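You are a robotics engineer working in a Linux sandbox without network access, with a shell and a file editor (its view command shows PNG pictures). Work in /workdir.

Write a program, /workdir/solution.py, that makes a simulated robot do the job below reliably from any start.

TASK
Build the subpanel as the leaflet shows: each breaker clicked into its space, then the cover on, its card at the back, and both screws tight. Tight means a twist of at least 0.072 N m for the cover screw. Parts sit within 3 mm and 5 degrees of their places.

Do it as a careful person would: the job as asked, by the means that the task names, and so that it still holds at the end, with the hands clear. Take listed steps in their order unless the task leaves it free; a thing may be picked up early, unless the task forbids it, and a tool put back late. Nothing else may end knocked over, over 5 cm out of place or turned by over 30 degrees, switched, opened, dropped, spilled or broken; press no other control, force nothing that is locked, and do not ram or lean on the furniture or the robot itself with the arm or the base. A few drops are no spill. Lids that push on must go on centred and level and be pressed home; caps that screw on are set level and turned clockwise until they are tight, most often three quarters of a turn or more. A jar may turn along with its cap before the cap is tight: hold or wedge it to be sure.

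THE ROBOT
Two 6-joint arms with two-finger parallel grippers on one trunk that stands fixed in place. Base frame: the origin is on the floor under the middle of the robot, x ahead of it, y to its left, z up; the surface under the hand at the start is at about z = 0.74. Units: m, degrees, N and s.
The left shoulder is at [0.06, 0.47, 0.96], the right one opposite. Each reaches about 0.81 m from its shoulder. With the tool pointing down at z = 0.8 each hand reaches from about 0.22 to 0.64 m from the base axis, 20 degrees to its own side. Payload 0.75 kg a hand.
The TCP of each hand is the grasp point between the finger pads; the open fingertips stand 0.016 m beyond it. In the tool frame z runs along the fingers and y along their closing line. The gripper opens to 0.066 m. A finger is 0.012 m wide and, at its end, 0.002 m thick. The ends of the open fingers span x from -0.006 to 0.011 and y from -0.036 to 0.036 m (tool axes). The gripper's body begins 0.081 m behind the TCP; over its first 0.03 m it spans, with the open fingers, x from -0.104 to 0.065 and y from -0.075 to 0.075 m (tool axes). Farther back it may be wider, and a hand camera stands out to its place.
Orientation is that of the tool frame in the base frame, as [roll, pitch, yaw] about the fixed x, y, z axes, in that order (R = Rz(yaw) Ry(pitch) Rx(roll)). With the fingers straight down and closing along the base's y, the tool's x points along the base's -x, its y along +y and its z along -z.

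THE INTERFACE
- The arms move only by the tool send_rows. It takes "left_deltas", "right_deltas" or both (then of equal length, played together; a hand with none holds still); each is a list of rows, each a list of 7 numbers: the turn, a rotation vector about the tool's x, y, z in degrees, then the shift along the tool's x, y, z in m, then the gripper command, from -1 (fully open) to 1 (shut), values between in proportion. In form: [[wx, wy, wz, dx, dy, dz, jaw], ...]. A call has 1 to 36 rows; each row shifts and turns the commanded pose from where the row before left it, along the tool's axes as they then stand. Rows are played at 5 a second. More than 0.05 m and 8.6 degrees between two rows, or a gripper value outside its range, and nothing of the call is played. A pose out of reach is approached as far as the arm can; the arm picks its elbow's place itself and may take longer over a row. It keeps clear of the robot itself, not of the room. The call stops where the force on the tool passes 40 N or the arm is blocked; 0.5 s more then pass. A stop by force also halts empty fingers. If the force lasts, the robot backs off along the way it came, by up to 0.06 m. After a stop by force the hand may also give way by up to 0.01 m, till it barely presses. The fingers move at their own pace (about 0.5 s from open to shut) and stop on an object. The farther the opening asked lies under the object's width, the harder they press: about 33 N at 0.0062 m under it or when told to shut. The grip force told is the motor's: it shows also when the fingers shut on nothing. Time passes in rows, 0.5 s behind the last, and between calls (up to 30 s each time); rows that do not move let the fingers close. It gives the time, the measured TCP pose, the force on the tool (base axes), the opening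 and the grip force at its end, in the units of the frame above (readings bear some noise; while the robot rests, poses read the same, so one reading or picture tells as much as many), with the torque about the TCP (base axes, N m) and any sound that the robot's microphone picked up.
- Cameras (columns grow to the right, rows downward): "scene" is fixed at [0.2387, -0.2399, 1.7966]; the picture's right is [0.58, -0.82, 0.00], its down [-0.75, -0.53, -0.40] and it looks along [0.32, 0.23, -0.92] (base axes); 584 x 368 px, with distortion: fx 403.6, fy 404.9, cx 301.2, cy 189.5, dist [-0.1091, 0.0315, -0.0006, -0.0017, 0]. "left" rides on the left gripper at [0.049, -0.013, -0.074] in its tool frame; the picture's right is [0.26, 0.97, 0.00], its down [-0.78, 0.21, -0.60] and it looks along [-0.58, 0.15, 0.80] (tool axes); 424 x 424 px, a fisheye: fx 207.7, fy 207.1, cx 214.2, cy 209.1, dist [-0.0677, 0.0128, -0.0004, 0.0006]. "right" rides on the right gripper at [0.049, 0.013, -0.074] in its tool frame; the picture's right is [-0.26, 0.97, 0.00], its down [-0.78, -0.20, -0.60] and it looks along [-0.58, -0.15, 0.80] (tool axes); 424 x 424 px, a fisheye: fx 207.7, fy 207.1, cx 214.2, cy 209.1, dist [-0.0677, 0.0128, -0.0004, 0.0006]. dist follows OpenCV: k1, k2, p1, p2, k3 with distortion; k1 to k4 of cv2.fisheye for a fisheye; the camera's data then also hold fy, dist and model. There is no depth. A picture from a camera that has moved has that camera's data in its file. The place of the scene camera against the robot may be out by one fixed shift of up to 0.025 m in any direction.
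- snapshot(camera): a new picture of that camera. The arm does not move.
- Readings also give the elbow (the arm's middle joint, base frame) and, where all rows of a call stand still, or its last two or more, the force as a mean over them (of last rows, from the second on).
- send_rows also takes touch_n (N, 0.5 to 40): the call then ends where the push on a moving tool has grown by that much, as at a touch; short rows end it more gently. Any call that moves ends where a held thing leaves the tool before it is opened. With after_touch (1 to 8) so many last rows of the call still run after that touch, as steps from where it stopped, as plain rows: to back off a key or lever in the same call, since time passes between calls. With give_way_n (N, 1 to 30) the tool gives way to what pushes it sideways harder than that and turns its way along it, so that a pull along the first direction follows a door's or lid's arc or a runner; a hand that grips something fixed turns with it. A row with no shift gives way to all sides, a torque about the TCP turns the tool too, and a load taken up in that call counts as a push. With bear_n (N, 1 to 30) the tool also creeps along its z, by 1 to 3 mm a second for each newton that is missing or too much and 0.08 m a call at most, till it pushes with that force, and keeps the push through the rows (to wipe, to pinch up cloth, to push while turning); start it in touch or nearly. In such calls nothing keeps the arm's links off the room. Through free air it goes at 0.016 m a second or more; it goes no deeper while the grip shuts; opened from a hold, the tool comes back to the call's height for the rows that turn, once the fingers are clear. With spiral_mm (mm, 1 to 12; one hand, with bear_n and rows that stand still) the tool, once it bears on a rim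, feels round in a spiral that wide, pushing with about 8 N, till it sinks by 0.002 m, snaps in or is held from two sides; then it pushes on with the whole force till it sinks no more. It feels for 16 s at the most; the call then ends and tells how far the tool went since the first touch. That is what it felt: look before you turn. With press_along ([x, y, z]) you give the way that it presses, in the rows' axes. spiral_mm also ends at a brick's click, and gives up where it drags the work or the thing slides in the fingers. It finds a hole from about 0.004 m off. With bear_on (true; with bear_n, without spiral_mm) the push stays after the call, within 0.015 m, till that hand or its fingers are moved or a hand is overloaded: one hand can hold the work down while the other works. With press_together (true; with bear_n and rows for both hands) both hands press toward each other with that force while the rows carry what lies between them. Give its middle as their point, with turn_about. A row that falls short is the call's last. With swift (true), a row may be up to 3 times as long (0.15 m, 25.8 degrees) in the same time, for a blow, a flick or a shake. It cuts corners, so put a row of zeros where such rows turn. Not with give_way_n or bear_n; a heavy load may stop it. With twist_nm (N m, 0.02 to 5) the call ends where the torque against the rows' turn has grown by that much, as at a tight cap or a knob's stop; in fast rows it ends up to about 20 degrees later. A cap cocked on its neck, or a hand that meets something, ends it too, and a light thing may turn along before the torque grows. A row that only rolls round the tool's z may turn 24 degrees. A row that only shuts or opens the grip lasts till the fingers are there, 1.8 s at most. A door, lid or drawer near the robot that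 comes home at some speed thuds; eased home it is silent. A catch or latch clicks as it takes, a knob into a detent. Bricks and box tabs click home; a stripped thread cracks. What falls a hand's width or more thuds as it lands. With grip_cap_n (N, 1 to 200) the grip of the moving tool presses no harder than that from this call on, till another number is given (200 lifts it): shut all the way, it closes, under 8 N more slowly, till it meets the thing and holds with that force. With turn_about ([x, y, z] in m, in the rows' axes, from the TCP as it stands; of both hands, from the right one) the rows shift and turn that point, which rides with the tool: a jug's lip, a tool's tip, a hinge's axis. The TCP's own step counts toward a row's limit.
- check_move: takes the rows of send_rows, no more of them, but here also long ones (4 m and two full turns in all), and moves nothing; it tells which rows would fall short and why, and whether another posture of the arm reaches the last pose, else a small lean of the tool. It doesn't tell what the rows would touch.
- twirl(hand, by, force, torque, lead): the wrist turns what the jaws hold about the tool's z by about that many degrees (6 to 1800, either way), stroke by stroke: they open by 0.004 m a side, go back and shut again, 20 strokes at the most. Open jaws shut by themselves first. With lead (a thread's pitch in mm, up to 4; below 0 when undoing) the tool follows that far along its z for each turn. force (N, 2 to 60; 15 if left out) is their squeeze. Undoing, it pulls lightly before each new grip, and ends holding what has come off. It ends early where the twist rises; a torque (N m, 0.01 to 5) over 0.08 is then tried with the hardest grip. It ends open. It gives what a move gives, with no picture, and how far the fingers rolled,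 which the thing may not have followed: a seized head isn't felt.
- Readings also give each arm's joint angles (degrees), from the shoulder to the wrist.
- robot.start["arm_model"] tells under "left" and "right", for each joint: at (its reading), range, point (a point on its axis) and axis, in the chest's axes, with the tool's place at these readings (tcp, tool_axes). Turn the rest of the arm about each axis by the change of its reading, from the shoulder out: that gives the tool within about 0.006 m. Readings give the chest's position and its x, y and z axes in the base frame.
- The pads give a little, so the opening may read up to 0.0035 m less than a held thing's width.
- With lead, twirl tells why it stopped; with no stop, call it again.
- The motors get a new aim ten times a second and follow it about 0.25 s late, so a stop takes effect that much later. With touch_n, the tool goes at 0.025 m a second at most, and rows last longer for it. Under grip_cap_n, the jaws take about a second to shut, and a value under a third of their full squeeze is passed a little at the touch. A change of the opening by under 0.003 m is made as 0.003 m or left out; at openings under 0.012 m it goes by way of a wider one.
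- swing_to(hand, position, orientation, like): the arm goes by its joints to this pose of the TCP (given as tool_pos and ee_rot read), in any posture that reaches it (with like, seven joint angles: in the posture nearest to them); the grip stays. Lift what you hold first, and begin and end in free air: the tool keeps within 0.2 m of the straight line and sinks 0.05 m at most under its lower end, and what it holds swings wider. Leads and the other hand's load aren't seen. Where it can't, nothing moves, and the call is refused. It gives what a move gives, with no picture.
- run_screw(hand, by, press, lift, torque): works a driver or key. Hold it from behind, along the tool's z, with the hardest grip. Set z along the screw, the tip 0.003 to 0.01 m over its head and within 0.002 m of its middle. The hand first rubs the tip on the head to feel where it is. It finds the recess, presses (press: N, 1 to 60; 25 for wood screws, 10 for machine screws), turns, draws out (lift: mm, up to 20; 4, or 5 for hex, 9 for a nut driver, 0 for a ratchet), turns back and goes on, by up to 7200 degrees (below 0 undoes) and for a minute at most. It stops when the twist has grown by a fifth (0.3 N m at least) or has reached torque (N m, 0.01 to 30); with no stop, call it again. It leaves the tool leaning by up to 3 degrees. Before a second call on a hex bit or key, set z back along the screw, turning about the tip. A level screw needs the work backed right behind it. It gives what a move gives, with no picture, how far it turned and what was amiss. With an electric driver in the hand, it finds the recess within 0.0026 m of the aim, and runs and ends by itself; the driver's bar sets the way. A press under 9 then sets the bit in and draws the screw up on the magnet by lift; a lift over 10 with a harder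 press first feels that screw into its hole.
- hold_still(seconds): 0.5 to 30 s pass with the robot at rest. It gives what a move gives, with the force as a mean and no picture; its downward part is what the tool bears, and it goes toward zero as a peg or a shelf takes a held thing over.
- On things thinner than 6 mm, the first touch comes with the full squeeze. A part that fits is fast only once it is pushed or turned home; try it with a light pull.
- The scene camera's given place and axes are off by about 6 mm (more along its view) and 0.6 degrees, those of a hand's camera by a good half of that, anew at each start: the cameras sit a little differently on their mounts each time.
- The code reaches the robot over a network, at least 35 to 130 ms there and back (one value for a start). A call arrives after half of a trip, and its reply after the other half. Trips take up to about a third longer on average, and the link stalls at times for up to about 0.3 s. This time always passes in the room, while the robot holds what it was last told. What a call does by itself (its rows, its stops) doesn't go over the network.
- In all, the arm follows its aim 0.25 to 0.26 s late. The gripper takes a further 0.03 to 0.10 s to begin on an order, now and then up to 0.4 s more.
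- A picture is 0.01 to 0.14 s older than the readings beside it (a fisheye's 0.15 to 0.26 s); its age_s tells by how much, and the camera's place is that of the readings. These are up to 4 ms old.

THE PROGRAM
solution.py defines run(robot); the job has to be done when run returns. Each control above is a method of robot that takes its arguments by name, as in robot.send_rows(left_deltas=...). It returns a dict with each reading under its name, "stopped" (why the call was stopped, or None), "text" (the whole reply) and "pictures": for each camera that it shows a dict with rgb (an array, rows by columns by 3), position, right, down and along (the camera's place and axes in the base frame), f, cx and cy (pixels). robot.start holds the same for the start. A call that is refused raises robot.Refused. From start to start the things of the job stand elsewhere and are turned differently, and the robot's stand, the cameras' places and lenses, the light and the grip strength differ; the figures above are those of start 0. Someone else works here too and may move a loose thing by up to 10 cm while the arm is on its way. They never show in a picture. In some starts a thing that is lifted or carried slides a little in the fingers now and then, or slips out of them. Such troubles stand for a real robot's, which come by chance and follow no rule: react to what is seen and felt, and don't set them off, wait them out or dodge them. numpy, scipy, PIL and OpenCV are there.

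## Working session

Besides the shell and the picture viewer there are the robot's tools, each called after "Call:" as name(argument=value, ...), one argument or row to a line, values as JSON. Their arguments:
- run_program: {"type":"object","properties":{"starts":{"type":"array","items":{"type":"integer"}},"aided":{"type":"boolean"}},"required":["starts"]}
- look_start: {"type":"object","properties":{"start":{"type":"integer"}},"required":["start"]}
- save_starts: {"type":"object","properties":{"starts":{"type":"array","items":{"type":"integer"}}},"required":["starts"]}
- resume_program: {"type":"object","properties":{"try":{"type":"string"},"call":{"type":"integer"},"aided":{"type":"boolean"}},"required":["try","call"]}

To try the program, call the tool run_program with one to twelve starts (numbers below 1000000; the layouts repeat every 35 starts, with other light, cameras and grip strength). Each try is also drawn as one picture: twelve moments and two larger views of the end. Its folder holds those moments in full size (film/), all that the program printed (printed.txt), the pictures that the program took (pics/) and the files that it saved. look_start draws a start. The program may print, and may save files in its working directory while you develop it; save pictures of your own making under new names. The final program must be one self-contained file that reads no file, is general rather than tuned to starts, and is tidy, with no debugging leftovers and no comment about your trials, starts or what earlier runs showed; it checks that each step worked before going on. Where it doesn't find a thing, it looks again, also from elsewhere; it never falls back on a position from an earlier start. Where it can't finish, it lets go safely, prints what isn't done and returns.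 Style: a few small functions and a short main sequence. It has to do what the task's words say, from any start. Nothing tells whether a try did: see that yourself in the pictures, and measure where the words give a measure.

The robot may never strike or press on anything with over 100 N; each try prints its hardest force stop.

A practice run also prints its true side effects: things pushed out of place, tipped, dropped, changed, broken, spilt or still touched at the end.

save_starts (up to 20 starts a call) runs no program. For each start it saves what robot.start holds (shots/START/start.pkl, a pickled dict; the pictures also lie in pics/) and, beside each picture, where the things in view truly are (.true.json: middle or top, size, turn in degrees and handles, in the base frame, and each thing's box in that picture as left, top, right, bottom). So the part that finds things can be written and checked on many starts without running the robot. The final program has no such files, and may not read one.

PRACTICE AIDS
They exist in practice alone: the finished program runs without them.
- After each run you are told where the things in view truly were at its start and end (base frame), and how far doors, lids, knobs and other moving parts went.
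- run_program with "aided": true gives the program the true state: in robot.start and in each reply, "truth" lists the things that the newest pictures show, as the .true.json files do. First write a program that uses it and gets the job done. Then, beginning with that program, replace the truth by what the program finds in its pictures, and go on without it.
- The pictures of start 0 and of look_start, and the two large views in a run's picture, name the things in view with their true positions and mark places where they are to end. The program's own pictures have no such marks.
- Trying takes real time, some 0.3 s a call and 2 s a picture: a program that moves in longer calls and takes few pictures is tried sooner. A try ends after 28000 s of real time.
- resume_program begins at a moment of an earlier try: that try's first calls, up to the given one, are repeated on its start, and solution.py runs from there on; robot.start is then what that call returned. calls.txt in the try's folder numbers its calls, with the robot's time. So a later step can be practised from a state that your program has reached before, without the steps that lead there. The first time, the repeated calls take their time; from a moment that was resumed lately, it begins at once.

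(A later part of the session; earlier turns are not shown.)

```bash
cd /workdir && cat src/i_arrange.py src/j_breakers.py src/k_cover.py
```

```text
# ---------------------------------------------------------------- arranging the bench

STATION = shift(0.32, -0.085, BENCH)
LOOSE = COLOURS + ("driver", "screw")
PINCHED = np.array([0.003, 0.003, 0.0005, 0.2, 0.2, 8])
TOP_GRIP = leaning(60.3 * Z, X, [0], 43, 15)[1]


def nearest_first(shop, thing):
    return sorted(shop.arms, key=lambda arm: norm(thing.middle - SHOULDER[arm.hand]))


def move(shop, thing, ups, good, keep_out=(), home=None):
    """Sets a thing down at a place that `good` accepts, if a hand can; tells whether it did."""
    others, grips = shop.others(thing), grips_for(thing)
    for arm in shop.arms if thing.name in ("driver", "screw") else nearest_first(shop, thing):
        spots = free_spots(others + list(keep_out), thing.middle[:2] if home is None else home[arm.hand])
        spots = spots[abs(spots[:, 1] - shop.middle) < 0.56]
        spots = spots[norm((spots - SHOULDER["right"])[:, :2], axis=1) < {ready: 0.58, passed_over: 0.69}.get(good, 2)]
        for pair in zip(grips[::2], grips[1::2]):
            for grip in sorted(pair, key=lambda grip: strain(arm, thing.pose @ grip.frame)):
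                for up in ups if can_grip(arm, thing, grip, others) else ():
                    place = find_place(arm, thing, grip, up, others, spots,
                                       lambda place: good(shop, place, others, 0.01), list(keep_out))
                    if place:
                        put(shop, arm, thing, take(shop, arm, thing, grip), place)
                        return True
    return False


def drag(shop, arm, thing, grip, goal):
    """Slides a thing over the bench by a grip, in short stretches with a look after each."""
    approach(shop, arm, thing, grip)
    lead = np.zeros(3)
    try:
        for _ in range(8 if abs(arm.grip(0) - grip.width) < min(0.005, 0.7 * grip.width) else 0):
            away = gap(thing.pose, goal) * [1, 1, 0, 0, 0, 1]
            if norm(away[:2]) < 0.01 and abs(away[5]) < 12:
                break
            M = nudged(thing.pose, away / max(1, norm(away[:2]) / 0.09, abs(away[5]) / 30)) @ grip.frame
            held = inv(arm.tool) @ thing.pose
            arm.line(shift(*lead) @ M, 0.012, free=False)
            lead = np.clip((lead + M[:3, 3] - arm.tool[:3, 3]) * [0.7, 0.7, 0], -0.02, 0.02)
            log("drag lead", lead, arm.force)
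            thing.pose = levelled(arm.tool @ held, BENCH)
            confirm(shop, arm.look(), thing, PINCHED, about=shift(*arm.tool[:3, 3]))
    finally:
        arm.press([arm.tool], np.zeros(3))
        let_go(arm, grip)
    confirm(shop, arm.look(), thing)


def freeing_ways(shop, thing):
    """Shifts for a thing that has no grip: first those that give it some, then those toward a shoulder."""
    others, rated = shop.others(thing), []
    for length, angle in itertools.product((0.05, 0.09), range(0, 360, 15)):
        way = shift(*length * rot(Z, angle)[:, 0])
        there = thing.at(way @ thing.pose)
        if (there.middle[0] > 0.24 and abs(there.middle[1] - shop.middle) < 0.6
                and (astray(thing) or not in_the_way(others, thing, there.pose, 0.005))):
            grips = sum(can_grip(arm, there, grip, others, 0.01) for arm in shop.arms for grip in grips_for(there)[:36])
            rated.append((min(norm(there.middle - at) for at in SHOULDER.values()) - 0.03 * min(grips, 8), way))
    return [way for _, way in sorted(rated, key=lambda option: option[0])]


def purchases(thing, way):
    """Where the fingertips may press to slide a thing one way: on its top, or behind the edge of the cover's window."""
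    tips, along = [thing.middle], unit(way[:3, 3])
    if thing.name == "cover":
        edge = min([0.023, 0.102] / (abs(along @ thing.pose[:3, :2]) + 1e-6))
        tips = [thing.middle + (edge - 0.028) * along + y * thing.pose[:3, 1] for y in (0, 0.05, -0.05, 0.07, -0.07)]
        tips += list(apply(thing.pose, [(x, y, 0.016) for x in (-0.05, 0.05) for y in (-0.075, 0.075)]))
    depths = [thing.solid.cast(apply(inv(thing.pose), tip + 0.1 * Z), -thing.pose[2:3, :3])[0][0] for tip in tips]
    return [tip + (0.1 - min(depth, 0.107)) * Z for tip, depth in zip(tips, depths)]


def shove(shop, thing):
    """Slides a thing with the fingertips pressed on it; tells whether there was a way."""
    others, postures = shop.others(thing), list(itertools.product((0, 90, -90), (0, 25, -25), (20, 35, 42, 50, 54, 62, 70, 5)))
    for way, tip, arm, (roll, slant, lean) in (option for way in freeing_ways(shop, thing)
                                               for option in itertools.product([way], purchases(thing, way), shop.arms, postures)):
        M = lifted(pointing(arm.hand, tip, lean, slant, roll) @ inv(TIP), 0.006 * np.sin(np.radians(lean)))
        if all(reaches(arm, F, 3) and hand_at(F, 0).lowest > BENCH + 0.001 and hand_at(F, 0).room(others) > 0.003
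               for F in [M] + between(M, way @ M, 0.03)) and hand_at(lifted(M, 0.006), 0).room([thing]) > 0:
            arm.grip(0)
            travel(shop, arm, lifted(M, 0.025))
            advance(arm, lifted(M, 0.01))
            if arm.line(M, 0.004, free=False):
                arm.press([M] * 3 + between(M, way @ M, 0.006), -(3.5 + 1.6 * WEIGHTS.get(thing.name, 1.0)) * Z)
            log("shoved", thing.name, way[:2, 3], gap(way @ M, arm.tool) * [1000, 1000, 1000, 1, 1, 1], arm.force)
            arm.line(raised(arm.hand, arm.tool, 0.03), free=False)
            survey(shop)
            return True
    return False


def ready(shop, breaker, others, margin=0.003):
    """Whether a breaker stands where the right hand can take it from above."""
    return (upright(breaker) and reaches(shop.right, breaker.pose @ TOP_GRIP.frame, 1000 * margin)
            and can_grip(shop.right, breaker, TOP_GRIP, others, margin))


def passed_over(shop, breaker, others, margin=0.003):
    """Whether a breaker stands where the right hand can take it by leaning."""
    return upright(breaker) and any(
        reaches(shop.right, breaker.pose @ grip.frame, 1000 * margin) and can_grip(shop.right, breaker, grip, others, margin)
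        for grip in nose_grips(breaker, [35]))


def handy(shop, thing, others, margin=0.003):
    """Whether a thing lies so that it is easily taken again."""
    arm = nearest_first(shop, thing)[0]
    grips = nose_grips(thing, [35 if upright(thing) else 55]) if thing.name in COLOURS else grips_for(thing)[:2]
    return any(reaches(arm, thing.pose @ grip.frame, 20) and can_grip(arm, thing, grip, others, margin) for grip in grips)


def put_aside(shop, thing, keep_out):
    if thing.name == "driver":
        return any(move(shop, thing, [X], good, keep_out, {"left": (0.1, 0.6), "right": (0.15, -0.7)})
                   for good in (driver_grip, handy))
    if thing.name == "screw":
        return move(shop, thing, [None], handy, keep_out, {"left": (0.45, 0), "right": (0.42, -0.5)})
    return move(shop, thing, [Z], ready, keep_out) or move(shop, thing, UPS[thing.name], handy, keep_out)


def make_room(shop, thing, keep_out=()):
    """Takes the nearest neighbour that can be moved away from a thing."""
    around = zone([thing.at(shift(x, y, 0) @ thing.pose) for x, y in itertools.product((-0.08, 0.08), repeat=2)])
    near = [other for other in shop.named(*LOOSE) if other is not thing and other.room([around]) < 0.01]
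    return any(put_aside(shop, other, [around, *keep_out]) for other in sorted(near, key=lambda other: other.room([thing], 0.2)))


def clear_away(shop, keep_out):
    """Moves as many loose things as it can out of some spaces."""
    for _ in range(12):
        blocking = [thing for thing in shop.named(*LOOSE) if thing.room(keep_out) < 0.012]
        if not (any(put_aside(shop, thing, keep_out) for thing in blocking)
                or any(make_room(shop, thing, keep_out) for thing in blocking)):
            return


def fish_out(shop, thing):
    """Takes a thing out of a tight place with a pinch that may be askew or brush a wall; tells whether it did."""
    others = shop.others(thing)
    spots = free_spots(others, (0.45, -0.35))
    for margin, skew, arm, grip in itertools.product(
            (0.003, 0.001, -0.001, -0.0025, -0.004), (0, 15, -15), shop.arms, tight_grips(thing.solid)):
        askew = grip._replace(frame=grip.frame @ TIP @ frame(rot(X, skew)) @ inv(TIP))
        if askew.frame[:3, 2] @ thing.pose[2, :3] < -0.45 and all(
                can_grip(arm, thing, askew._replace(opening=opening), others, margin) for opening in (grip.opening, grip.width - 0.01)):
            places = (find_place(arm, thing, grip, up, others, spots, lambda place: True, []) for up in UPS[thing.name] + [None])
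            for place in filter(None, places):
                take(shop, arm, thing, askew)
                put(shop, arm, thing, grip, place)
                return True
    return False


def pick_up_strays(shop):
    """Sets whatever has fallen onto other things back on the bench."""
    for _ in range(6):
        strays = [thing for thing in shop.named("driver", *COLOURS) if astray(thing)]
        strays += [screw for screw in shop.named("screw") if on_cover(screw) and not upright(screw)]
        if not strays:
            return
        if not (any(put_aside(shop, thing, []) for thing in strays)
                or any(fish_out(shop, thing) for thing in strays if thing.name != "screw")
                or any(make_room(shop, thing) or shove(shop, thing) for thing in strays)):
            break
    raise Setback("a fallen part cannot be taken")


def stand_ready(shop, colour):
    """A breaker of this colour that stands ready for the right hand."""
    for _ in range(8):
        breakers = sorted(shop.named(colour), key=lambda thing: norm(thing.middle - SHOULDER["right"]))
        lying = [breaker for breaker in breakers if not upright(breaker)]
        for breaker in breakers:
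            if ready(shop, breaker, shop.others(breaker)):
                return breaker
        if not (any(move(shop, breaker, [Z], ready) for breaker in breakers)
                or any(move(shop, breaker, [Z], passed_over) for breaker in breakers
                       if not passed_over(shop, breaker, shop.others(breaker)))
                or any(move(shop, breaker, [Z], handy) for breaker in lying)
                or any(move(shop, breaker, [-Y, Y, Z, X, -X], handy) for breaker in breakers
                       if not handy(shop, breaker, shop.others(breaker)))
                or any(make_room(shop, breaker) for breaker in breakers)
                or any(fish_out(shop, breaker) or shove(shop, breaker) for breaker in breakers)):
            break
    raise Setback(f"no {colour} breaker can be taken")


def station_box(shop):
    """Draws the box by its front wall to where both arms can work on it."""
    for _ in range(4):
        box = shop.one("box")
        away = gap(box.pose, STATION)
        if norm(away[:2]) < 0.015 and abs(away[5]) < 14:
            return
        way = between(box.pose, STATION, 0.012, 1)
        options = [(arm, grip) for grip in leaning((-78.5, 0, 54), X, (25, 35, 45), 2.5, 22) for arm in shop.arms
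                   if all(reaches(arm, F @ grip.frame, 4) for F in [box.pose] + way)
                   and reaches(arm, backed(box.pose @ grip.frame, 0.035))]
        if not options:
            break
        arm, grip = min(options, key=lambda option: sum(strain(option[0], F @ option[1].frame) for F in (box.pose, STATION)))
        hands = [hand_at(backed(F @ grip.frame, back), grip.opening) for F in (box.pose, STATION) for back in (0, 0.035)]
        clear_away(shop, [zone([box] + [box.at(shift(0, y, 0) @ STATION) for y in (-0.03, 0.04)]), zone(hands)])
        if in_the_way(shop.named(*LOOSE), box, STATION, 0):
            break
        drag(shop, arm, box, grip, STATION)
    raise Setback("the box cannot be drawn near")


# ---------------------------------------------------------------- the breakers

ORDER = (("green", 1.5), ("red", 3), ("blue", 4), ("yellow", 5), ("red", 6), ("blue", 7), ("red", 8))
NUDGES = np.array([(0, 0), (0, 0.6), (0, -0.6), (0.8, 0.3), (-0.8, -0.3), (0, 0), (0, 1), (0, -1), (1, -0.5), (-1, 0.5)]) / 1000
SEATED = np.array([0.002, 0.002, 0.002, 2, 2, 2])


def build_in(shop, part, place):
    """Makes a part a piece of the box."""
    box = shop.one("box")
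    pieces = [(paint, apply(place, np.divide(corners, 1000)) * 1000) for paint, corners in part.solid.parts]
    box.solid = Solid(box.solid.parts + pieces, 4)
    shop.use_up(part)
    next(other for other in shop.kit if other.name == "box").solid = box.solid


def sight_in(shop, arm, part, grip, guesses=()):
    """Corrects the box's pose and the grip on a part from one picture."""
    view = arm.look()
    grip = held_as(shop, arm, view, part, grip)
    confirm(shop, view, shop.one("box"), guesses=guesses)
    return grip


def press_home(arm, M):
    """Presses straight down toward a tool frame, harder while nothing gives way; tells whether it clicked."""
    snaps, force = arm.snaps, 0
    while arm.snaps == snaps and force < 38:
        height = arm.tool[2, 3] - M[2, 3]
        pushed = arm.press([lifted(M, max(0, height - 0.002))], -force * Z)
        log(f"press {force}", arm.force, (gap(M, arm.tool) * [1000, 1000, 1000, 1, 1, 1]).round(1))
        if not pushed or force > 11 and height > 0.007 and arm.tool[2, 3] - M[2, 3] > 0.007:
            break
        force = force / 2 if arm.tool[2, 3] - M[2, 3] < height - 0.003 else force + 4
    arm.press([arm.tool], np.zeros(3))
    return arm.snaps > snaps


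def click_in(shop, breaker, grip, seat):
    """Lowers the held breaker beside its neighbour and presses it home; tells whether it clicked."""
    arm, box = shop.right, shop.one("box")

    def hover(x, y, height, within):
        M = box.pose @ shift(x, y, height) @ seat @ grip.frame
        done = arm.line(M, 0.006) and (arm.settle(M, within, 4) < 3 or arm.settle(M, within, 4) < 5)
        note(shop, None, breaker, f"down {height}", arm.force, M @ inv(grip.frame), arm.tool @ inv(grip.frame))
        return done
    grip = sight_in(shop, arm, breaker, grip, guesses=ONE_SPACE_OFF)
    if not (hover(0, -0.004, 0.07, 1.5) and hover(0, -0.001, 0.018, 0.8)):
        return False
    for x, y in NUDGES[:5]:
        grip = sight_in(shop, arm, breaker, grip)
        if not hover(x, y, 0.014, 0.4):
            break
        if press_home(arm, box.pose @ shift(x, y, 0) @ seat @ grip.frame):
            return True
        arm.line(lifted(box.pose @ seat @ grip.frame, 0.018), 0.003, free=False)
    return False


def insert_breaker(shop, colour, space):
    station_box(shop)
    arm, breaker, box = shop.right, stand_ready(shop, colour), shop.one("box")
    seat = shift(0, 0.0254 * (4.5 - space), 0.013)
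    take(shop, arm, breaker, TOP_GRIP)
    travel(shop, arm, box.pose @ shift(0, -0.004, 0.09) @ seat @ TOP_GRIP.frame, [(breaker, TOP_GRIP)])
    for _ in range(2):
        if click_in(shop, breaker, TOP_GRIP, seat):
            let_go(arm, TOP_GRIP)
            breaker.pose = box.pose @ seat
            confirm(shop, arm.look(), breaker, SEATED)
            return build_in(shop, breaker, seat)
        arm.line(raised(arm.hand, arm.tool, 0.07), 0.006)
    raise Setback(f"the {colour} breaker does not click in")


# ---------------------------------------------------------------- the cover

HANGING = np.array([0.005, 0.005, 0.005, 3, 3, 3])
LEVEL = (1000, 1000, 0, 0.8, 0.8, 1.5)
STANDING = np.array([0.005, 0.005, 0.002, 0.5, 0.5, 3])


def light_enough(shop, cover):
    """Whether the cover lies so near the left shoulder that this can lift it."""
    return norm((cover.middle - SHOULDER["left"])[:2]) < 0.54 or cover.middle[2] > BENCH + 0.025


def lid_grip(shop, cover, others, margin=0.003):
    """A grip with which the left hand can both take the cover and set it on the box, or None."""
    arm, seat = shop.left, shop.one("box").pose @ LID
    for grip in leaning(TAB, X, (40, 30), 10.6, 20) if light_enough(shop, cover) else ():
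        M = seat @ grip.frame
        if (M[1, 2] < 0 and reaches(arm, M, 5) and reaches(arm, lifted(M, 0.04), 5)
                and reaches(arm, cover.pose @ grip.frame, 1000 * margin) and can_grip(arm, cover, grip, others, margin)):
            return grip
    return None


def slide_cover(shop, cover):
    """Slides the cover by its tab toward the left shoulder; tells whether there was a way."""
    arm, others = shop.left, shop.others(cover)
    for spot, grip in itertools.product(((0.47, 0.28), (0.5, 0.36), (0.45, 0.22), (0.54, 0.3)), grips_for(cover)):
        goal = resting(cover, np.r_[spot, 0], 0)
        if (can_grip(arm, cover, grip, others) and can_grip(arm, goal, grip, others, 0.01)
                and not in_the_way(others, cover, goal.pose, 0.01)):
            drag(shop, arm, cover, grip, goal.pose)
            return True
    return False


def fetch_cover(shop):
    """Brings the cover to where it can be lifted onto the box; gives it with the grip for that."""
    for _ in range(8):
        cover = shop.one("cover")
        grip = lid_grip(shop, cover, shop.others(cover))
        if grip:
            return cover, grip
        if light_enough(shop, cover):
            moved = move(shop, cover, [Z], lid_grip, home={"left": (0.44, 0.3), "right": (0.5, 0)})
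        else:
            moved = slide_cover(shop, cover)
        if not (moved or make_room(shop, cover) or shove(shop, cover)):
            break
    raise Setback("the cover cannot be taken")


def watch_box(shop):
    """Leaves the right hand where its camera sees the box, clear of the cover and the left hand to come."""
    arm, box = shop.right, shop.one("box")
    seat = box.pose @ LID
    coming = [Thing("cover", COVER, lifted(seat, height) @ shift(0, -0.02, 0)) for height in (0, 0.04, 0.08)]
    M = next((M for M in vantages(arm, apply(seat, (0, -0.06, 0)), 0.21, shop.things + coming)
              if apply(inv(seat), hand_at(M, OPEN).middle)[1] < -0.2), None)
    if M is None:
        raise Setback("the box cannot be watched")
    arm.grip(OPEN)
    travel(shop, arm, M)
    arm.rest()
    arm.parked = True
    confirm(shop, arm.look(), box, STANDING, ONE_SPACE_OFF)


def watched(shop, cover, grip):
    """The grip on the cover as both cameras show it."""
    arm = shop.left
    held_as(shop, arm, arm.look(), cover, grip)
    view, before = shop.right.look(), cover.pose
    match = refine(cover, [view], shop.things + [hand_at(arm.tool, arm.opening)], HANGING, reach=(16, 6, 3))
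    note(shop, view, cover, "watched", match, before)
    log("  off", gap(shop.one("box").pose @ LID, cover.pose) * [1000, 1000, 1000, 1, 1, 1])
    if match < 0.3:
        raise Setback("the cover is not seen over the box")
    return grip._replace(frame=inv(cover.pose) @ arm.tool)


def off_seat(shop, cover):
    """How far the cover's worst corner is from its place on the box."""
    return abs(apply(inv(shop.one("box").pose @ LID) @ cover.pose, COVER.corners) - COVER.corners).max()


def lower_cover(shop, cover, grip):
    """Taps the held cover on the box till it drops over the rim and the breakers; tells whether it did."""
    arm, seat = shop.left, shop.one("box").pose @ LID
    advance(arm, lifted(seat @ watched(shop, cover, grip).frame, 0.032))
    for x, y in np.vstack([NUDGES[:1], NUDGES]):
        point = inv(watched(shop, cover, grip).frame)
        M = arm.above(seat @ shift(x, y, 0.009) @ inv(point), -0.006, point)
        slack = arm.aim(M, (0.026, 0.018, 0.012), point, LEVEL)
        for height in (0.004, 0, -0.004):
            arm.dip(height + gap(arm.tool @ point, M @ point)[2], slack, point)
            log("  tap", height, gap(seat, arm.tool @ point) * [1000, 1000, 1000, 1, 1, 1], arm.force)
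            if gap(M @ point, arm.tool @ point)[2] > height + 0.0035:
                break
        watched(shop, cover, grip)
        if off_seat(shop, cover) < 0.0045:
            return True
        arm.dip(0.016, point=point)
    return False


def seated(shop, cover):
    """Whether a close look shows the cover down on the box at all four corners."""
    box = shop.one("box")
    if off_seat(shop, cover) > 0.012:
        return False
    views = look_round(shop, apply(box.pose, (0, 0, 0.07)), 0.2, 3)
    box.pose = levelled(box.pose, BENCH)
    for thing, loose in ((cover, HANGING), (box, SEEN_BEFORE), (cover, HANGING)):
        match = refine(thing, views, shop.things, loose)
    for view in views:
        note(shop, view, cover, "seated", match, box.pose @ LID)
    return match > 0.3 and off_seat(shop, cover) < 0.0035


def put_cover_on(shop):
    for _ in range(4):
        if seated(shop, shop.one("cover")):
            return build_in(shop, shop.one("cover"), LID)
        station_box(shop)
        cover, grip = fetch_cover(shop)
        watch_box(shop)
        take(shop, shop.left, cover, grip)
        travel(shop, shop.left, lifted(shop.one("box").pose @ LID @ grip.frame, 0.055), [(cover, grip)])
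        if not lower_cover(shop, cover, grip):
            break
        let_go(shop.left, grip)
    raise Setback("the cover does not go down on the box")
```

```bash
cd /workdir && cat tr.py; cat src/d_shapes.py | sed -n 1,158p; grep -n "def astray" -A8 src/*.py; grep -n "def resting" -A16 src/*.py;  grep -n "def on_cover" -A6 src/*.py
```

```text
from S import *
import pickle,re,glob
np.set_printoptions(precision=3,suppress=True,linewidth=200)
def trace_of(run):
    f=open(f'/workdir/runs/{run}/trace.pk','rb');T=[]
    while True:
        try:T.append(pickle.load(f))
        except EOFError:return T
def rows_frames(e):
    n,k,a,r,cmd=e
    hand='left' if 'left_deltas' in a else 'right'
    if not cmd: return hand,None
    M=forward(hand,dict(cmd)[hand]);F=[]
    for row in a[hand+'_deltas']:
        M=M@frame(turn(row[:3]),row[3:6]);F.append(M)
    return hand,F


# ---------------------------------------------------------------- shapes (sizes in mm; x to the back, y to the left)

PAINTS = {"wood": (190, 160, 110), "dark": (59, 57, 52), "white": (207, 200, 174), "steel": (145, 146, 137),
          "floor": (70, 65, 55), "black": (27, 24, 21), "metal": (105, 100, 90), "copper": (110, 65, 35),
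          "orange": (209, 122, 63), "red": (170, 62, 54), "blue": (62, 95, 145), "yellow": (175, 132, 40),
          "green": (54, 109, 61), "pine": (200, 155, 95)}
PAINT = {name: number for number, name in enumerate(PAINTS)}
HIDDEN = len(PAINTS)
MURKY = [PAINT["dark"], PAINT["floor"], PAINT["black"]]


def block(paint, x, y, z):
    """A box; each extent is a pair of limits or a half size."""
    return paint, list(itertools.product(*[(-e, e) if np.isscalar(e) else e for e in (x, y, z)]))


def rod(paint, radii, heights, y=0):
    angles = np.radians(np.arange(0, 360, 30))
    return paint, [(r * np.cos(a), y + r * np.sin(a), z) for a in angles for r, z in np.broadcast(radii, heights)]


class Solid:
    """A union of convex parts, with points along their edges."""

    def __init__(self, parts, spacing=3):
        self.parts, planes, points, tangents = parts, [], [], []
        for _, corners in parts:
            hull = ConvexHull(np.array(corners) / 1000)
            planes.append(np.unique(hull.equations.round(6) + 0.0, axis=0))
            for facet, (others, ends) in enumerate(zip(hull.neighbors, hull.simplices)):
                for k, other in enumerate(others):
                    if other > facet and hull.equations[facet, :3] @ hull.equations[other, :3] < 0.999:
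                        a, b = hull.points[np.delete(ends, k)]
                        count = max(1, round(1000 * norm(b - a) / spacing))
                        points.append(a + (b - a) * (np.arange(count)[:, None] + 0.5) / count)
                        tangents.append(np.tile(unit(b - a), (count, 1)))
        self.planes = np.vstack(planes)
        self.starts = np.cumsum([0] + [len(p) for p in planes[:-1]])
        self.paints = np.array([PAINT.get(paint, HIDDEN) for paint, _ in parts])
        self.corners = np.vstack([corners for _, corners in parts]) / 1000
        self.middle = (self.corners.min(0) + self.corners.max(0)) / 2
        self.half = self.corners.max(0) - self.middle
        self.radius = norm(self.corners - self.middle, axis=1).max()
        outside = self.distance(np.vstack(points)) > -1e-4
        self.points, self.tangents = np.vstack(points)[outside], np.vstack(tangents)[outside]
        mix = np.random.default_rng(0).dirichlet
        self.inner = np.vstack([mix(np.full(len(corners), 2 / len(corners)), 40) @ corners for _, corners in parts]) / 1000
        self.shell = np.vstack([self.corners, self.points[::max(1, round(12 / spacing))]])

    def distance(self, points):
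        heights = points @ self.planes[:, :3].T + self.planes[:, 3]
        return np.maximum.reduceat(heights, self.starts, axis=1).min(1)

    def cast(self, origins, rays):
        """How far each ray goes till it hits, and the paint there."""
        speed = rays @ self.planes[:, :3].T + 1e-12
        t = -(origins @ self.planes[:, :3].T + self.planes[:, 3]) / speed
        enter = np.maximum.reduceat(np.where(speed < 0, t, 0), self.starts, axis=1)
        leave = np.minimum.reduceat(np.where(speed > 0, t, np.inf), self.starts, axis=1)
        enter[enter >= leave] = np.inf
        return enter.min(1), self.paints[enter.argmin(1)]


def breaker_solid(colour):
    w = 25 if colour == "green" else 12.3
    return Solid([block("dark", 35.5, w - 2, (0, 14)), block("dark", 37.1, w, (14, 58.5)),
                  block("dark", 21.5, w - 0.2, (58.5, 70.6)), block("white", 20.6, w + 0.2, (23.5, 48.8)),
                  block(colour, (-16.7, -3.6), w - 3.5, (70.6, 81)), block(colour, (23.1, 36.7), w - 1.6, (57, 58.8))])


BOSS, RIM, SHEET = 122, 74, 11.5
LID = shift(0, 0, 0.0645)
SPACES = 25.4 * (3.5 - np.arange(8))
BOX = Solid([block("floor", 79, 134, (0, 3)), block("black", 40.3, 104, (3, 18.5))]
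            + [block("steel", (77.2 * s, 79.7 * s), 134.5, (0, RIM)) for s in (1, -1)]
            + [block("steel", 79.7, (132 * s, 134.5 * s), (0, RIM)) for s in (1, -1)]
            + [rod("steel", 10.2, (RIM - 3, RIM), y=BOSS * s) for s in (1, -1)]
            + [rod("dark", 2, (RIM - 3, RIM + 0.1), y=BOSS * s) for s in (1, -1)]
            + [block("copper", (15.3, 30.2), (y - 2.3, y + 2.3), (17, 24)) for y in SPACES], 4)
COVER = Solid([block("steel", (23 * s, 83.2 * s), 138.4, (9.6, SHEET)) for s in (1, -1)]
              + [block("steel", 24, (102.2 * s, 138.4 * s), (9.6, SHEET)) for s in (1, -1)]
              + [block("steel", (81.5 * s, 83.2 * s), 138.4, (0, 9.6)) for s in (1, -1)]
              + [block("steel", 83.2, (136.7 * s, 138.4 * s), (0, 9.6)) for s in (1, -1)]
              + [block("white", (29.9, 66.3), 102.2, (10, SHEET + 0.2)),
                 block("orange", (-66.3, -36.8), (-110, -50.4), (10, SHEET + 0.2)),
                 block("dark", (-54.9, -44.3), 21, (SHEET, 31.5))]
              + [block("dark", 3, (BOSS * s - 3, BOSS * s + 3), (10, SHEET + 0.1)) for s in (1, -1)], 4)
SCREW = Solid([rod("metal", 2, (0, 18.5)), rod("metal", 4.3, (18.5, 22))], 1)
SCREW_FILL = np.array([point for point in itertools.product(np.arange(-3.5, 4), np.arange(-3.5, 4), np.arange(1, 22, 2))
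                       if np.hypot(*point[:2]) < (4.3 if point[2] > 18.5 else 2)]) / 1000
HOLDER = Solid([block("pine", 19, 40, (0, 19))] + [rod("dark", 2, (15, 19.1), y=20 * s) for s in (1, -1)])
DRIVER = Solid([rod("metal", 2.9, (-102, -5)), rod("orange", (10, 12.8, 12.2), (-5, 0, 19.5)),
                rod("dark", (12.2, 15.1, 16.2, 16.3), (19.5, 36, 52, 85)), rod("orange", (16.3, 14.8, 8), (85, 96, 102))], 5)
LEAFLET = Solid([("white", [(x, y, z) for x, z in ((0, 0), (0, 3), (190, 265), (193, 0)) for y in (-210, 210)])], 10)
STAND = Solid([block("stand", (-100, 185), 700, (700, 860))], 40)
UNKNOWN = Solid([block("unknown", 110, 110, (0, 130))], 40)
COLOURS = ("green", "red", "blue", "yellow")
SOLIDS = {"box": BOX, "cover": COVER, "driver": DRIVER, "leaflet": LEAFLET, "screw": SCREW,
          **{colour: breaker_solid(colour) for colour in COLOURS}}


def hole(side):
    """Where in the box a screw's hole meets the cover's face."""
    return LID @ shift(0, side * BOSS / 1000, SHEET / 1000)


def finger_parts(opening, grown=0.0):
    sections = ((16.5 + grown, 6, 2), (-50, 30, 24), (-75, 30, 24))
    return [("hand", [(3 + a * (half + grown), s * (opening / 2 + b), z) for z, half, thick in sections
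                      for a in (1, -1) for b in (-grown, thick + grown)]) for s in (1, -1)]


@functools.lru_cache(None)
def fingers(opening):
    """What the fingers may hide, in the tool frame."""
    return Solid(finger_parts(opening, 1.5), 20)


@functools.lru_cache(None)
def hand_solid(opening):
    """The fingers as they are and the rest of the hand with 5 mm to spare, in the tool frame."""
    housing = [(x, y, z) for x, z in ((-110, -112), (-99, -87), (-70, -83), (-35, -90), (-35, -130), (-82, -142))
               for y in (-27, 27)]
    return Solid(finger_parts(opening) + [block("hand", (-40, 38), 80, (-130, -72)), ("hand", housing),
                                          block("hand", (30, 70), 32, (-115, -70)),
                                          block("hand", 42, 42, (-240, -130))], 9)


class Thing:
    def __init__(self, name, solid, pose):
        self.name, self.solid, self.pose = name, solid, pose

    @property
    def middle(self):
        return apply(self.pose, self.solid.middle)

    @property
    def lowest(self):
        return (self.solid.corners @ self.pose[2, :3]).min() + self.pose[2, 3]

    def at(self, pose):
        return Thing(self.name, self.solid, pose)

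    def room(self, others, enough=0.03):
        """The least distance to any of the others, up to `enough`."""
        for other in others:
            if norm(self.middle - other.middle) < self.solid.radius + other.solid.radius + enough:
                for a, b in ((self, other), (other, self)):
                    points = apply(inv(b.pose) @ a.pose, a.solid.shell)
                    points = points[(abs(points - b.solid.middle) < b.solid.half + enough).all(1)]
                    enough = min(enough, b.solid.distance(points).min()) if len(points) else enough
        return enough


def hand_at(M, opening):
    return Thing("hand", hand_solid(round(opening * 1000)), M)
src/f_find.py:44:def astray(thing):
src/f_find.py-45-    """Whether a thing lies on or against another, and not flat on the bench."""
src/f_find.py-46-    return thing.lowest > BENCH + 0.003 or top_side(thing)[2] < 0.998
src/f_find.py-47-
src/f_find.py-48-
src/f_find.py-49-def probes(thing, cell):
src/f_find.py-50-    """For each paint that shows from above, points that have it; the wood right around the thing counts too."""
src/f_find.py-51-    reach = thing.solid.radius + 5 * cell
src/f_find.py-52-    points = grid(-reach, reach, -reach, reach, cell / 2, 1.2)
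src/f_find.py:32:def resting(thing, spot, yaw, up=None):
src/f_find.py-33-    """The thing on the bench at a spot, turned by `yaw`; `up` is the direction in its own frame that points up."""
src/f_find.py-34-    R = thing.pose[:3, :3] if up is None else Rotation.align_vectors([Z], [up])[0].as_matrix()
src/f_find.py-35-    placed = thing.at(frame(rot(Z, yaw) @ R))
src/f_find.py-36-    return placed.at(shift(*(spot - placed.middle)[:2], BENCH - placed.lowest) @ placed.pose)
src/f_find.py-37-
src/f_find.py-38-
src/f_find.py-39-def top_side(thing):
src/f_find.py-40-    """Where that side of a thing points which would be on top if it came to rest."""
src/f_find.py-41-    return max((thing.pose[:3, :3] @ up for up in UPS.get(thing.name, [Z])), key=Z.dot)
src/f_find.py-42-
src/f_find.py-43-
src/f_find.py-44-def astray(thing):
src/f_find.py-45-    """Whether a thing lies on or against another, and not flat on the bench."""
src/f_find.py-46-    return thing.lowest > BENCH + 0.003 or top_side(thing)[2] < 0.998
src/f_find.py-47-
src/f_find.py-48-
src/f_find.py:217:def on_cover(screw):
src/f_find.py-218-    return screw.lowest > BENCH + 0.03
src/f_find.py-219-
src/f_find.py-220-
src/f_find.py-221-def as_metal(view):
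src/f_find.py-222-    """A view that shows nothing but how metallic each pixel looks."""
src/f_find.py-223-    plain = copy.copy(view)
```

```bash
cd /workdir && ls runs/052_start127 | head -30; grep -n -E "feel|aimed|SETBACK|twirl|facing|entered|pinched" runs/052_start127/log.txt | cut -c1-420 | tail -70
```

```text
calls.txt
cp_0.pkl
cp_1.pkl
cp_2.pkl
cp_3.pkl
cp_4.pkl
cp_5.pkl
cp_6.pkl
cp_7.pkl
film
film.png
log.txt
pics
printed.txt
solution.py
survey0.pkl
survey1.pkl
survey2.pkl
survey3.pkl
survey4.pkl
survey5.pkl
survey6.pkl
survey7.pkl
survey8.pkl
trace.pk
views.pk
43:[217 450s] SETBACK the right arm was stopped on its way
123:[447 866s] SETBACK the right arm was stopped on its way
169:[649 1250s] SETBACK the right arm was stopped on its way
178:[754 1461s] SETBACK the red is not where it was
191:[865 1688s] SETBACK something is in the right hand's way
292:[1147 2226s] aimed [-0.5 -0.3  0.   0.1  0.1  0.8] 8.7 0.15
302:[1159 2238s] aimed [-0.4 -0.2  0.  -0.5  0.3  0.2] 11.2 -0.02
318:[1204 2345s] pinched screw 0.0079  v158
320:[1205 2347s] facing (-0.002, np.float64(10.189176130661385), 125) [ 10.5971  19.999  121.3745  39.9174  67.6327  39.7691]
323:[1213 2362s] aimed [-0.4 -0.1  0.  -0.2 -0.1  0. ] 6.7 -0.05
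324:[1240 2459s]   feel -0.1,-0.7,4.6/1.3 0.8,-0.1,3.6/1.6 0.5,1.1,2.6/1.1 1.3,1.3,1.9/1.4 1.3,1.7,1.6/1.7 1.1,1.7,1.0/1.1 1.3,2.2,-0.1/1.1 1.5,1.9,-0.0/1.1 1.9,1.8,-0.5/2.9 2.1,2.1,-0.6/2.7 2.3,2.0,-0.8/2.7 2.6,2.0,-0.8/5.2 2.2,1.8,-0.7/7.0 1.8,2.2,-0.8/4.8 1.4,2.3,-0.9/2.6 1.2,1.8,-1.2/5.3 0.9,1.9,-1.3/6.2 2.0,1.9,-1.5/6.8 2.1,2.2,-1.9/3.5 2.3,2.4,-1.9/2.9 2.5,2.1,-2.2/4.2 3.1,2.4,-2.5/5.0 3.4,2.3,-2.6/4.8 3.8,2.2,
326:[1246 2466s] aimed [-0.1 -0.5  0.   0.2  0.1  0. ] 8.5 -0.07
327:[1271 2556s]   feel -2.0,-1.6,5.8/0.9 -1.4,-0.8,4.3/0.9 -1.3,0.2,3.1/1.1 -1.0,0.5,2.8/0.8 -0.7,1.2,1.7/1.4 -0.8,1.2,1.0/1.4 -0.7,1.6,0.7/1.0 -0.5,2.0,0.1/1.1 -0.3,2.1,-0.4/1.0 -0.2,2.3,-0.6/2.0 0.2,2.1,-0.6/3.3 1.5,2.4,-0.7/3.0 0.5,2.2,-0.7/3.3 -0.1,2.8,-0.5/3.1 -1.2,2.1,-0.6/3.4 0.3,2.3,-0.6/3.2 1.0,2.4,-0.7/4.1 1.7,2.7,-0.7/2.8 2.2,1.9,-1.0/3.1 2.6,2.3,-1.0/2.9 3.5,2.3,-1.1/2.2 3.5,1.9,-1.4/4.9 2.9,2.1,-1.2/3.4
329:[1278 2564s] aimed [ 0.2 -0.4  0.  -0.3 -0.3  0.2] 5.8 -0.07
330:[1305 2661s]   feel 0.3,-1.7,4.0/0.8 0.4,-1.9,3.7/1.2 0.8,-2.1,2.6/1.8 0.3,-1.2,1.5/1.1 0.6,-1.0,0.6/0.8 0.3,-1.2,0.0/1.2 0.5,-0.9,-0.3/0.9 0.9,-0.7,-0.6/1.1 0.8,-0.2,-1.0/1.9 1.4,-0.0,-1.0/1.7 1.6,-0.0,-1.0/2.4 1.8,0.5,-1.3/3.2 0.0,0.3,-1.4/5.7 0.5,0.6,-1.7/3.5 -0.7,0.3,-1.2/3.6 -1.1,0.1,-1.2/4.2 -0.2,-0.2,-1.7/4.7 0.3,0.2,-1.9/3.8 -0.4,0.5,-1.9/3.0 -0.4,0.2,-2.0/5.2 1.5,-0.1,-2.0/4.0 0.8,0.0,-2.2/3.7 1.9,0.8,-2
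332:[1311 2668s] aimed [ 0.1 -0.1  0.   0.3  0.1 -0.1] 7.5 -0.24
333:[1340 2772s]   feel -1.7,-2.8,6.7/1.2 -1.4,-2.1,5.4/1.1 -1.2,-1.4,4.0/1.5 -0.4,-1.1,2.5/1.3 -0.3,-0.5,1.9/1.2 -0.3,-0.2,1.3/1.5 -0.3,0.0,1.0/1.5 -0.1,-0.1,0.8/1.3 0.2,0.3,0.1/0.8 0.2,0.6,-0.3/1.2 0.2,1.3,-1.6/1.1 0.3,1.4,-1.9/1.2 0.4,1.5,-2.1/1.3 0.8,1.3,-2.7/1.2 1.0,2.1,-3.6/2.6 1.3,2.3,-3.6/2.6 1.5,2.2,-3.6/3.1 1.7,2.8,-3.6/3.8 1.9,2.2,-3.9/4.5 2.1,2.6,-4.0/4.8 2.5,2.6,-4.4/5.0 3.1,2.8,-5.2/5.2 3.1,3.4,-5.5/4.8
334:[1344 2778s] entered screw   v164
337:[1357 2802s] twirl [-0.2 -0.8  0.2] 0.003 None [-0.4 -0.7  0.1] 0.02 
339:[1369 2818s] twirl [0.8 0.4 0.5] 0.0026 None [ 0.9 -0.5  0.6] 0.01 
341:[1376 2827s] twirl [-0.4 -0.5  1.3] 0.003 None [-0.3 -0.7  1.7] 0.05 
343:[1389 2843s] twirl [0.9 0.2 2.1] 0.0026 None [ 1.2 -0.4  2.4] -0.04 
345:[1394 2850s] SETBACK the screw is not in its hole
365:[1537 3156s] pinched screw 0.0079  v189
373:[1569 3228s] pinched screw 0.0079  v196
375:[1570 3230s] facing (-0.002, np.float64(9.10480383695354), 125) [ 10.1854  19.7115 121.7514  40.3846  67.513   39.0198]
378:[1579 3245s] aimed [-0.2  0.3  0.   0.  -0.1  0. ] 7.7 -0.08
379:[1609 3352s]   feel -0.1,-1.3,5.3/1.5 0.4,-0.5,4.1/1.2 0.6,0.0,2.8/1.4 0.8,0.5,2.4/1.4 1.0,0.8,1.9/1.6 1.0,1.2,1.6/1.4 1.3,1.3,0.5/1.1 1.4,1.6,-0.2/1.4 1.5,1.6,-0.4/1.6 1.6,1.9,-0.9/1.2 1.3,2.2,-1.7/0.8 1.5,2.0,-2.0/2.5 2.1,1.6,-2.0/3.8 1.2,2.4,-2.0/2.0 0.9,2.0,-2.1/4.4 1.3,1.7,-2.2/4.4 0.3,1.9,-2.2/3.4 0.7,1.9,-2.3/3.0 0.8,1.8,-2.3/4.7 1.2,1.8,-2.5/3.2 1.7,1.6,-2.6/3.7 2.3,1.8,-2.5/5.3 2.8,1.7,-2.5/4.0 3.3,1.6,-
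381:[1622 3368s] aimed [-0.2  1.1  0.   0.2  0.1  0. ] 8.9 -0.32
382:[1633 3382s] aimed [ 0.2 -0.1  0.  -0.4 -0.2  0.2] 4.2 -0.08
383:[1661 3482s]   feel -0.3,-0.4,3.3/0.8 -0.1,-0.6,2.8/1.6 -0.3,-0.2,2.4/1.1 -0.0,0.2,1.9/1.1 0.1,0.6,0.4/1.1 0.2,0.5,0.0/1.1 -0.2,0.8,0.0/1.0 -0.1,1.4,-0.5/1.1 0.8,1.4,-0.9/1.3 0.6,1.6,-1.3/2.0 1.0,1.9,-1.3/1.8 1.4,1.6,-1.5/4.1 0.1,1.9,-1.6/3.9 0.8,2.0,-1.5/4.5 -0.3,2.2,-1.5/4.5 -1.0,1.9,-1.5/5.5 0.2,1.8,-1.4/4.2 0.8,1.4,-1.7/3.4 1.2,2.6,-2.0/3.8 2.0,2.0,-1.9/4.0 2.1,2.5,-1.9/3.6 2.6,3.4,-2.3/1.8 3.2,2.4,-2.3/2.8 3
385:[1669 3492s] aimed [ 0.1 -0.4  0.  -0.1  0.1  0.1] 7.7 -0.09
386:[1701 3606s]   feel -2.3,-3.0,6.1/1.5 -1.8,-2.4,5.1/1.0 -1.7,-1.5,3.2/1.0 -1.8,-1.3,2.6/0.2 -1.4,-1.4,1.9/0.4 -1.0,-0.7,2.0/1.1 -0.7,-0.4,1.2/1.2 -0.7,-0.3,0.3/0.9 -0.7,-0.5,-0.3/1.2 -0.7,-0.1,-0.7/1.0 -0.6,0.2,-1.5/1.8 -0.7,0.6,-1.9/1.1 -0.3,1.2,-2.3/1.1 -0.4,1.1,-2.6/1.3 -0.3,1.1,-2.9/1.1 0.0,2.0,-3.8/2.0 0.3,1.6,-3.7/3.4 0.6,1.9,-3.8/3.3 0.8,2.2,-3.9/3.6 1.0,1.9,-4.0/5.0 1.2,2.1,-4.1/4.8 2.2,2.3,-4.6/6.4 3.2,2
387:[1705 3612s] entered screw   v201
390:[1718 3636s] twirl [-0.6 -0.3 -0.5] 0.0026 None [-0.3  0.  -0.2] -0.07 
394:[1728 3649s] twirl [0.2 0.6 0.6] 0.0026 48 [1.3 0.  1. ] -0.02  the torque grew by the amount
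396:[1737 3661s] twirl [ 0.7 -0.3  1. ] 0.0026 None [1.3 0.2 1.5] 0.03 
398:[1744 3670s] twirl [0.1 0.1 1.6] 0.003 None [ 0.3 -0.2  2. ] -0.01 
400:[1755 3684s] twirl [ 0.4 -0.1  2. ] 0.003 None [ 1.  -1.1  2.3] -0.01 
402:[1760 3691s] SETBACK the screw is not in its hole
419:[1894 3972s] pinched screw 0.0079  v224
427:[1927 4043s] pinched screw 0.0079  v231
429:[1928 4045s] facing (-0.002, np.float64(10.076038330690428), 125) [ 10.3056  20.0993 121.5179  40.3105  67.7422  39.3344]
432:[1936 4059s] aimed [-0.  -0.5  0.  -0.1 -0.  -0. ] 6.1 -0.17
433:[1963 4156s]   feel -0.0,-0.3,4.1/1.0 0.6,0.4,2.6/1.2 0.6,0.6,2.2/0.9 0.3,0.7,2.0/1.3 0.8,1.2,1.0/1.2 0.8,1.7,0.6/1.4 1.1,1.4,0.6/1.4 0.6,1.5,-0.7/1.2 1.0,1.6,-1.3/2.8 1.2,1.7,-1.3/2.6 1.5,1.8,-1.3/3.6 0.1,1.8,-1.4/1.9 -0.1,2.2,-1.5/2.5 -0.0,1.7,-1.7/5.5 0.2,1.5,-1.8/5.6 -0.4,2.1,-1.8/3.2 -0.9,1.7,-1.7/4.7 0.1,2.0,-1.9/6.0 0.3,2.0,-2.0/4.1 0.7,2.1,-2.1/4.7 1.2,1.9,-2.2/3.2 1.8,1.9,-2.4/3.0 2.6,2.0,-2.6/2.4 2.6,1.
435:[1970 4164s] aimed [ 0.1 -0.3  0.   0.2  0.1 -0. ] 7.1 -0.08
436:[2004 4286s]   feel 1.1,-2.1,5.9/1.5 1.4,-0.8,4.2/1.1 1.3,-0.4,3.2/1.2 1.8,-0.3,2.4/0.9 2.1,-0.0,1.5/1.4 2.3,0.1,1.2/0.9 2.2,0.3,0.8/1.1 2.3,0.4,0.3/1.1 2.5,0.8,-0.2/1.1 2.8,1.0,-0.8/1.1 2.9,0.6,-1.2/1.6 2.5,0.9,-1.9/1.2 2.7,1.1,-2.7/1.0 2.8,1.5,-3.1/1.7 3.0,1.4,-3.0/2.6 3.2,1.5,-3.0/3.6 2.2,1.4,-2.8/1.5 2.1,1.5,-3.0/4.1 2.4,1.2,-3.1/1.8 2.4,1.5,-3.1/3.4 1.5,1.4,-3.3/3.8 1.3,1.5,-3.4/5.0 1.5,1.4,-3.4/4.0 1.8,1.4,
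438:[2013 4297s] aimed [ 0.2 -0.3  0.  -0.3 -0.4  0.2] 4.9 -0.07
439:[2027 4347s]   feel 0.3,-1.8,3.5/1.1 0.5,-2.1,3.3/1.2 0.9,-1.5,2.2/1.3 0.9,-0.9,1.3/1.2 0.9,-0.8,0.8/1.4 0.8,-0.5,-0.3/0.8 1.3,-0.7,-0.6/1.1 1.3,-0.4,-1.1/1.5 1.3,0.5,-1.8/0.8 1.5,0.2,-2.3/2.3 1.9,0.2,-2.3/1.6 2.0,0.5,-2.4/2.5 2.0,1.3,-3.8/1.3 1.7,1.8,-4.5/0.7 13
440:[2031 4353s] entered screw   v236
443:[2046 4379s] twirl [-0.5 -0.6  0.1] 0.0 None [-0.8 -0.7 -1. ] 0.02 
445:[2057 4393s] twirl [ 0.7  0.  -0. ] 0.0 None [ 0.3  0.3 -0.1] 0.0 
447:[2064 4402s] twirl [-0.   0.2 -0.1] 0.0 None [-0.4  0.7 -0.4] 0.08 
449:[2071 4411s] twirl [ 0.  -0.   0.1] 0.0 None [-0.3  0.5 -0. ] -0.01 
451:[2076 4418s] SETBACK the screw is not in its hole
468:[2208 4697s] pinched screw 0.0079  v258
476:[2242 4771s] pinched screw 0.0079  v265
478:[2243 4773s] facing (-0.002, np.float64(9.526178302266802), 125) [ 10.2576  19.7367 121.9225  40.723   67.47    39.2256]
481:[2252 4788s] aimed [-0.3  0.3  0.  -0.  -0.1  0. ] 7.1 -0.02
482:[2269 4849s]   feel -1.7,-1.9,4.9/1.1 -1.3,-1.2,4.1/1.2 -1.4,-0.9,3.2/1.2 -1.3,-0.3,2.0/1.7 -1.3,-0.3,1.6/1.4 -0.8,0.3,0.8/1.2 -1.0,0.5,0.2/1.4 -0.4,0.4,-0.1/1.6 -0.1,0.7,-0.2/1.5 -0.1,1.3,-0.8/1.4 -0.2,1.5,-1.6/1.3 0.2,1.2,-1.6/2.0 0.0,0.7,-2.0/2.9 -0.2,0.8,-2.6/2.4 -0.2,1.0,-3.1/0.6 0.2,1.1,-4.1/1.9 0.0,1.4,-4.5/0.6 13
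483:[2273 4854s] entered screw   v268
486:[2286 4887s] twirl [ 0.1  0.8 -0.9] 0.0079 299 [ 1.  -1.9 -1.7] 0.01 
488:[2297 4917s] twirl [-0.1  0.1  1.1] 0.0073 300 [ 0.8 -2.2  0.5] 0.03 
509:    angle = twirl(arm, over(max(0.0013, 0.004 - PITCH * turned / 360 - 0.001 * misses)))
510:  File "/workdir/S.py", line 2148, in twirl
```

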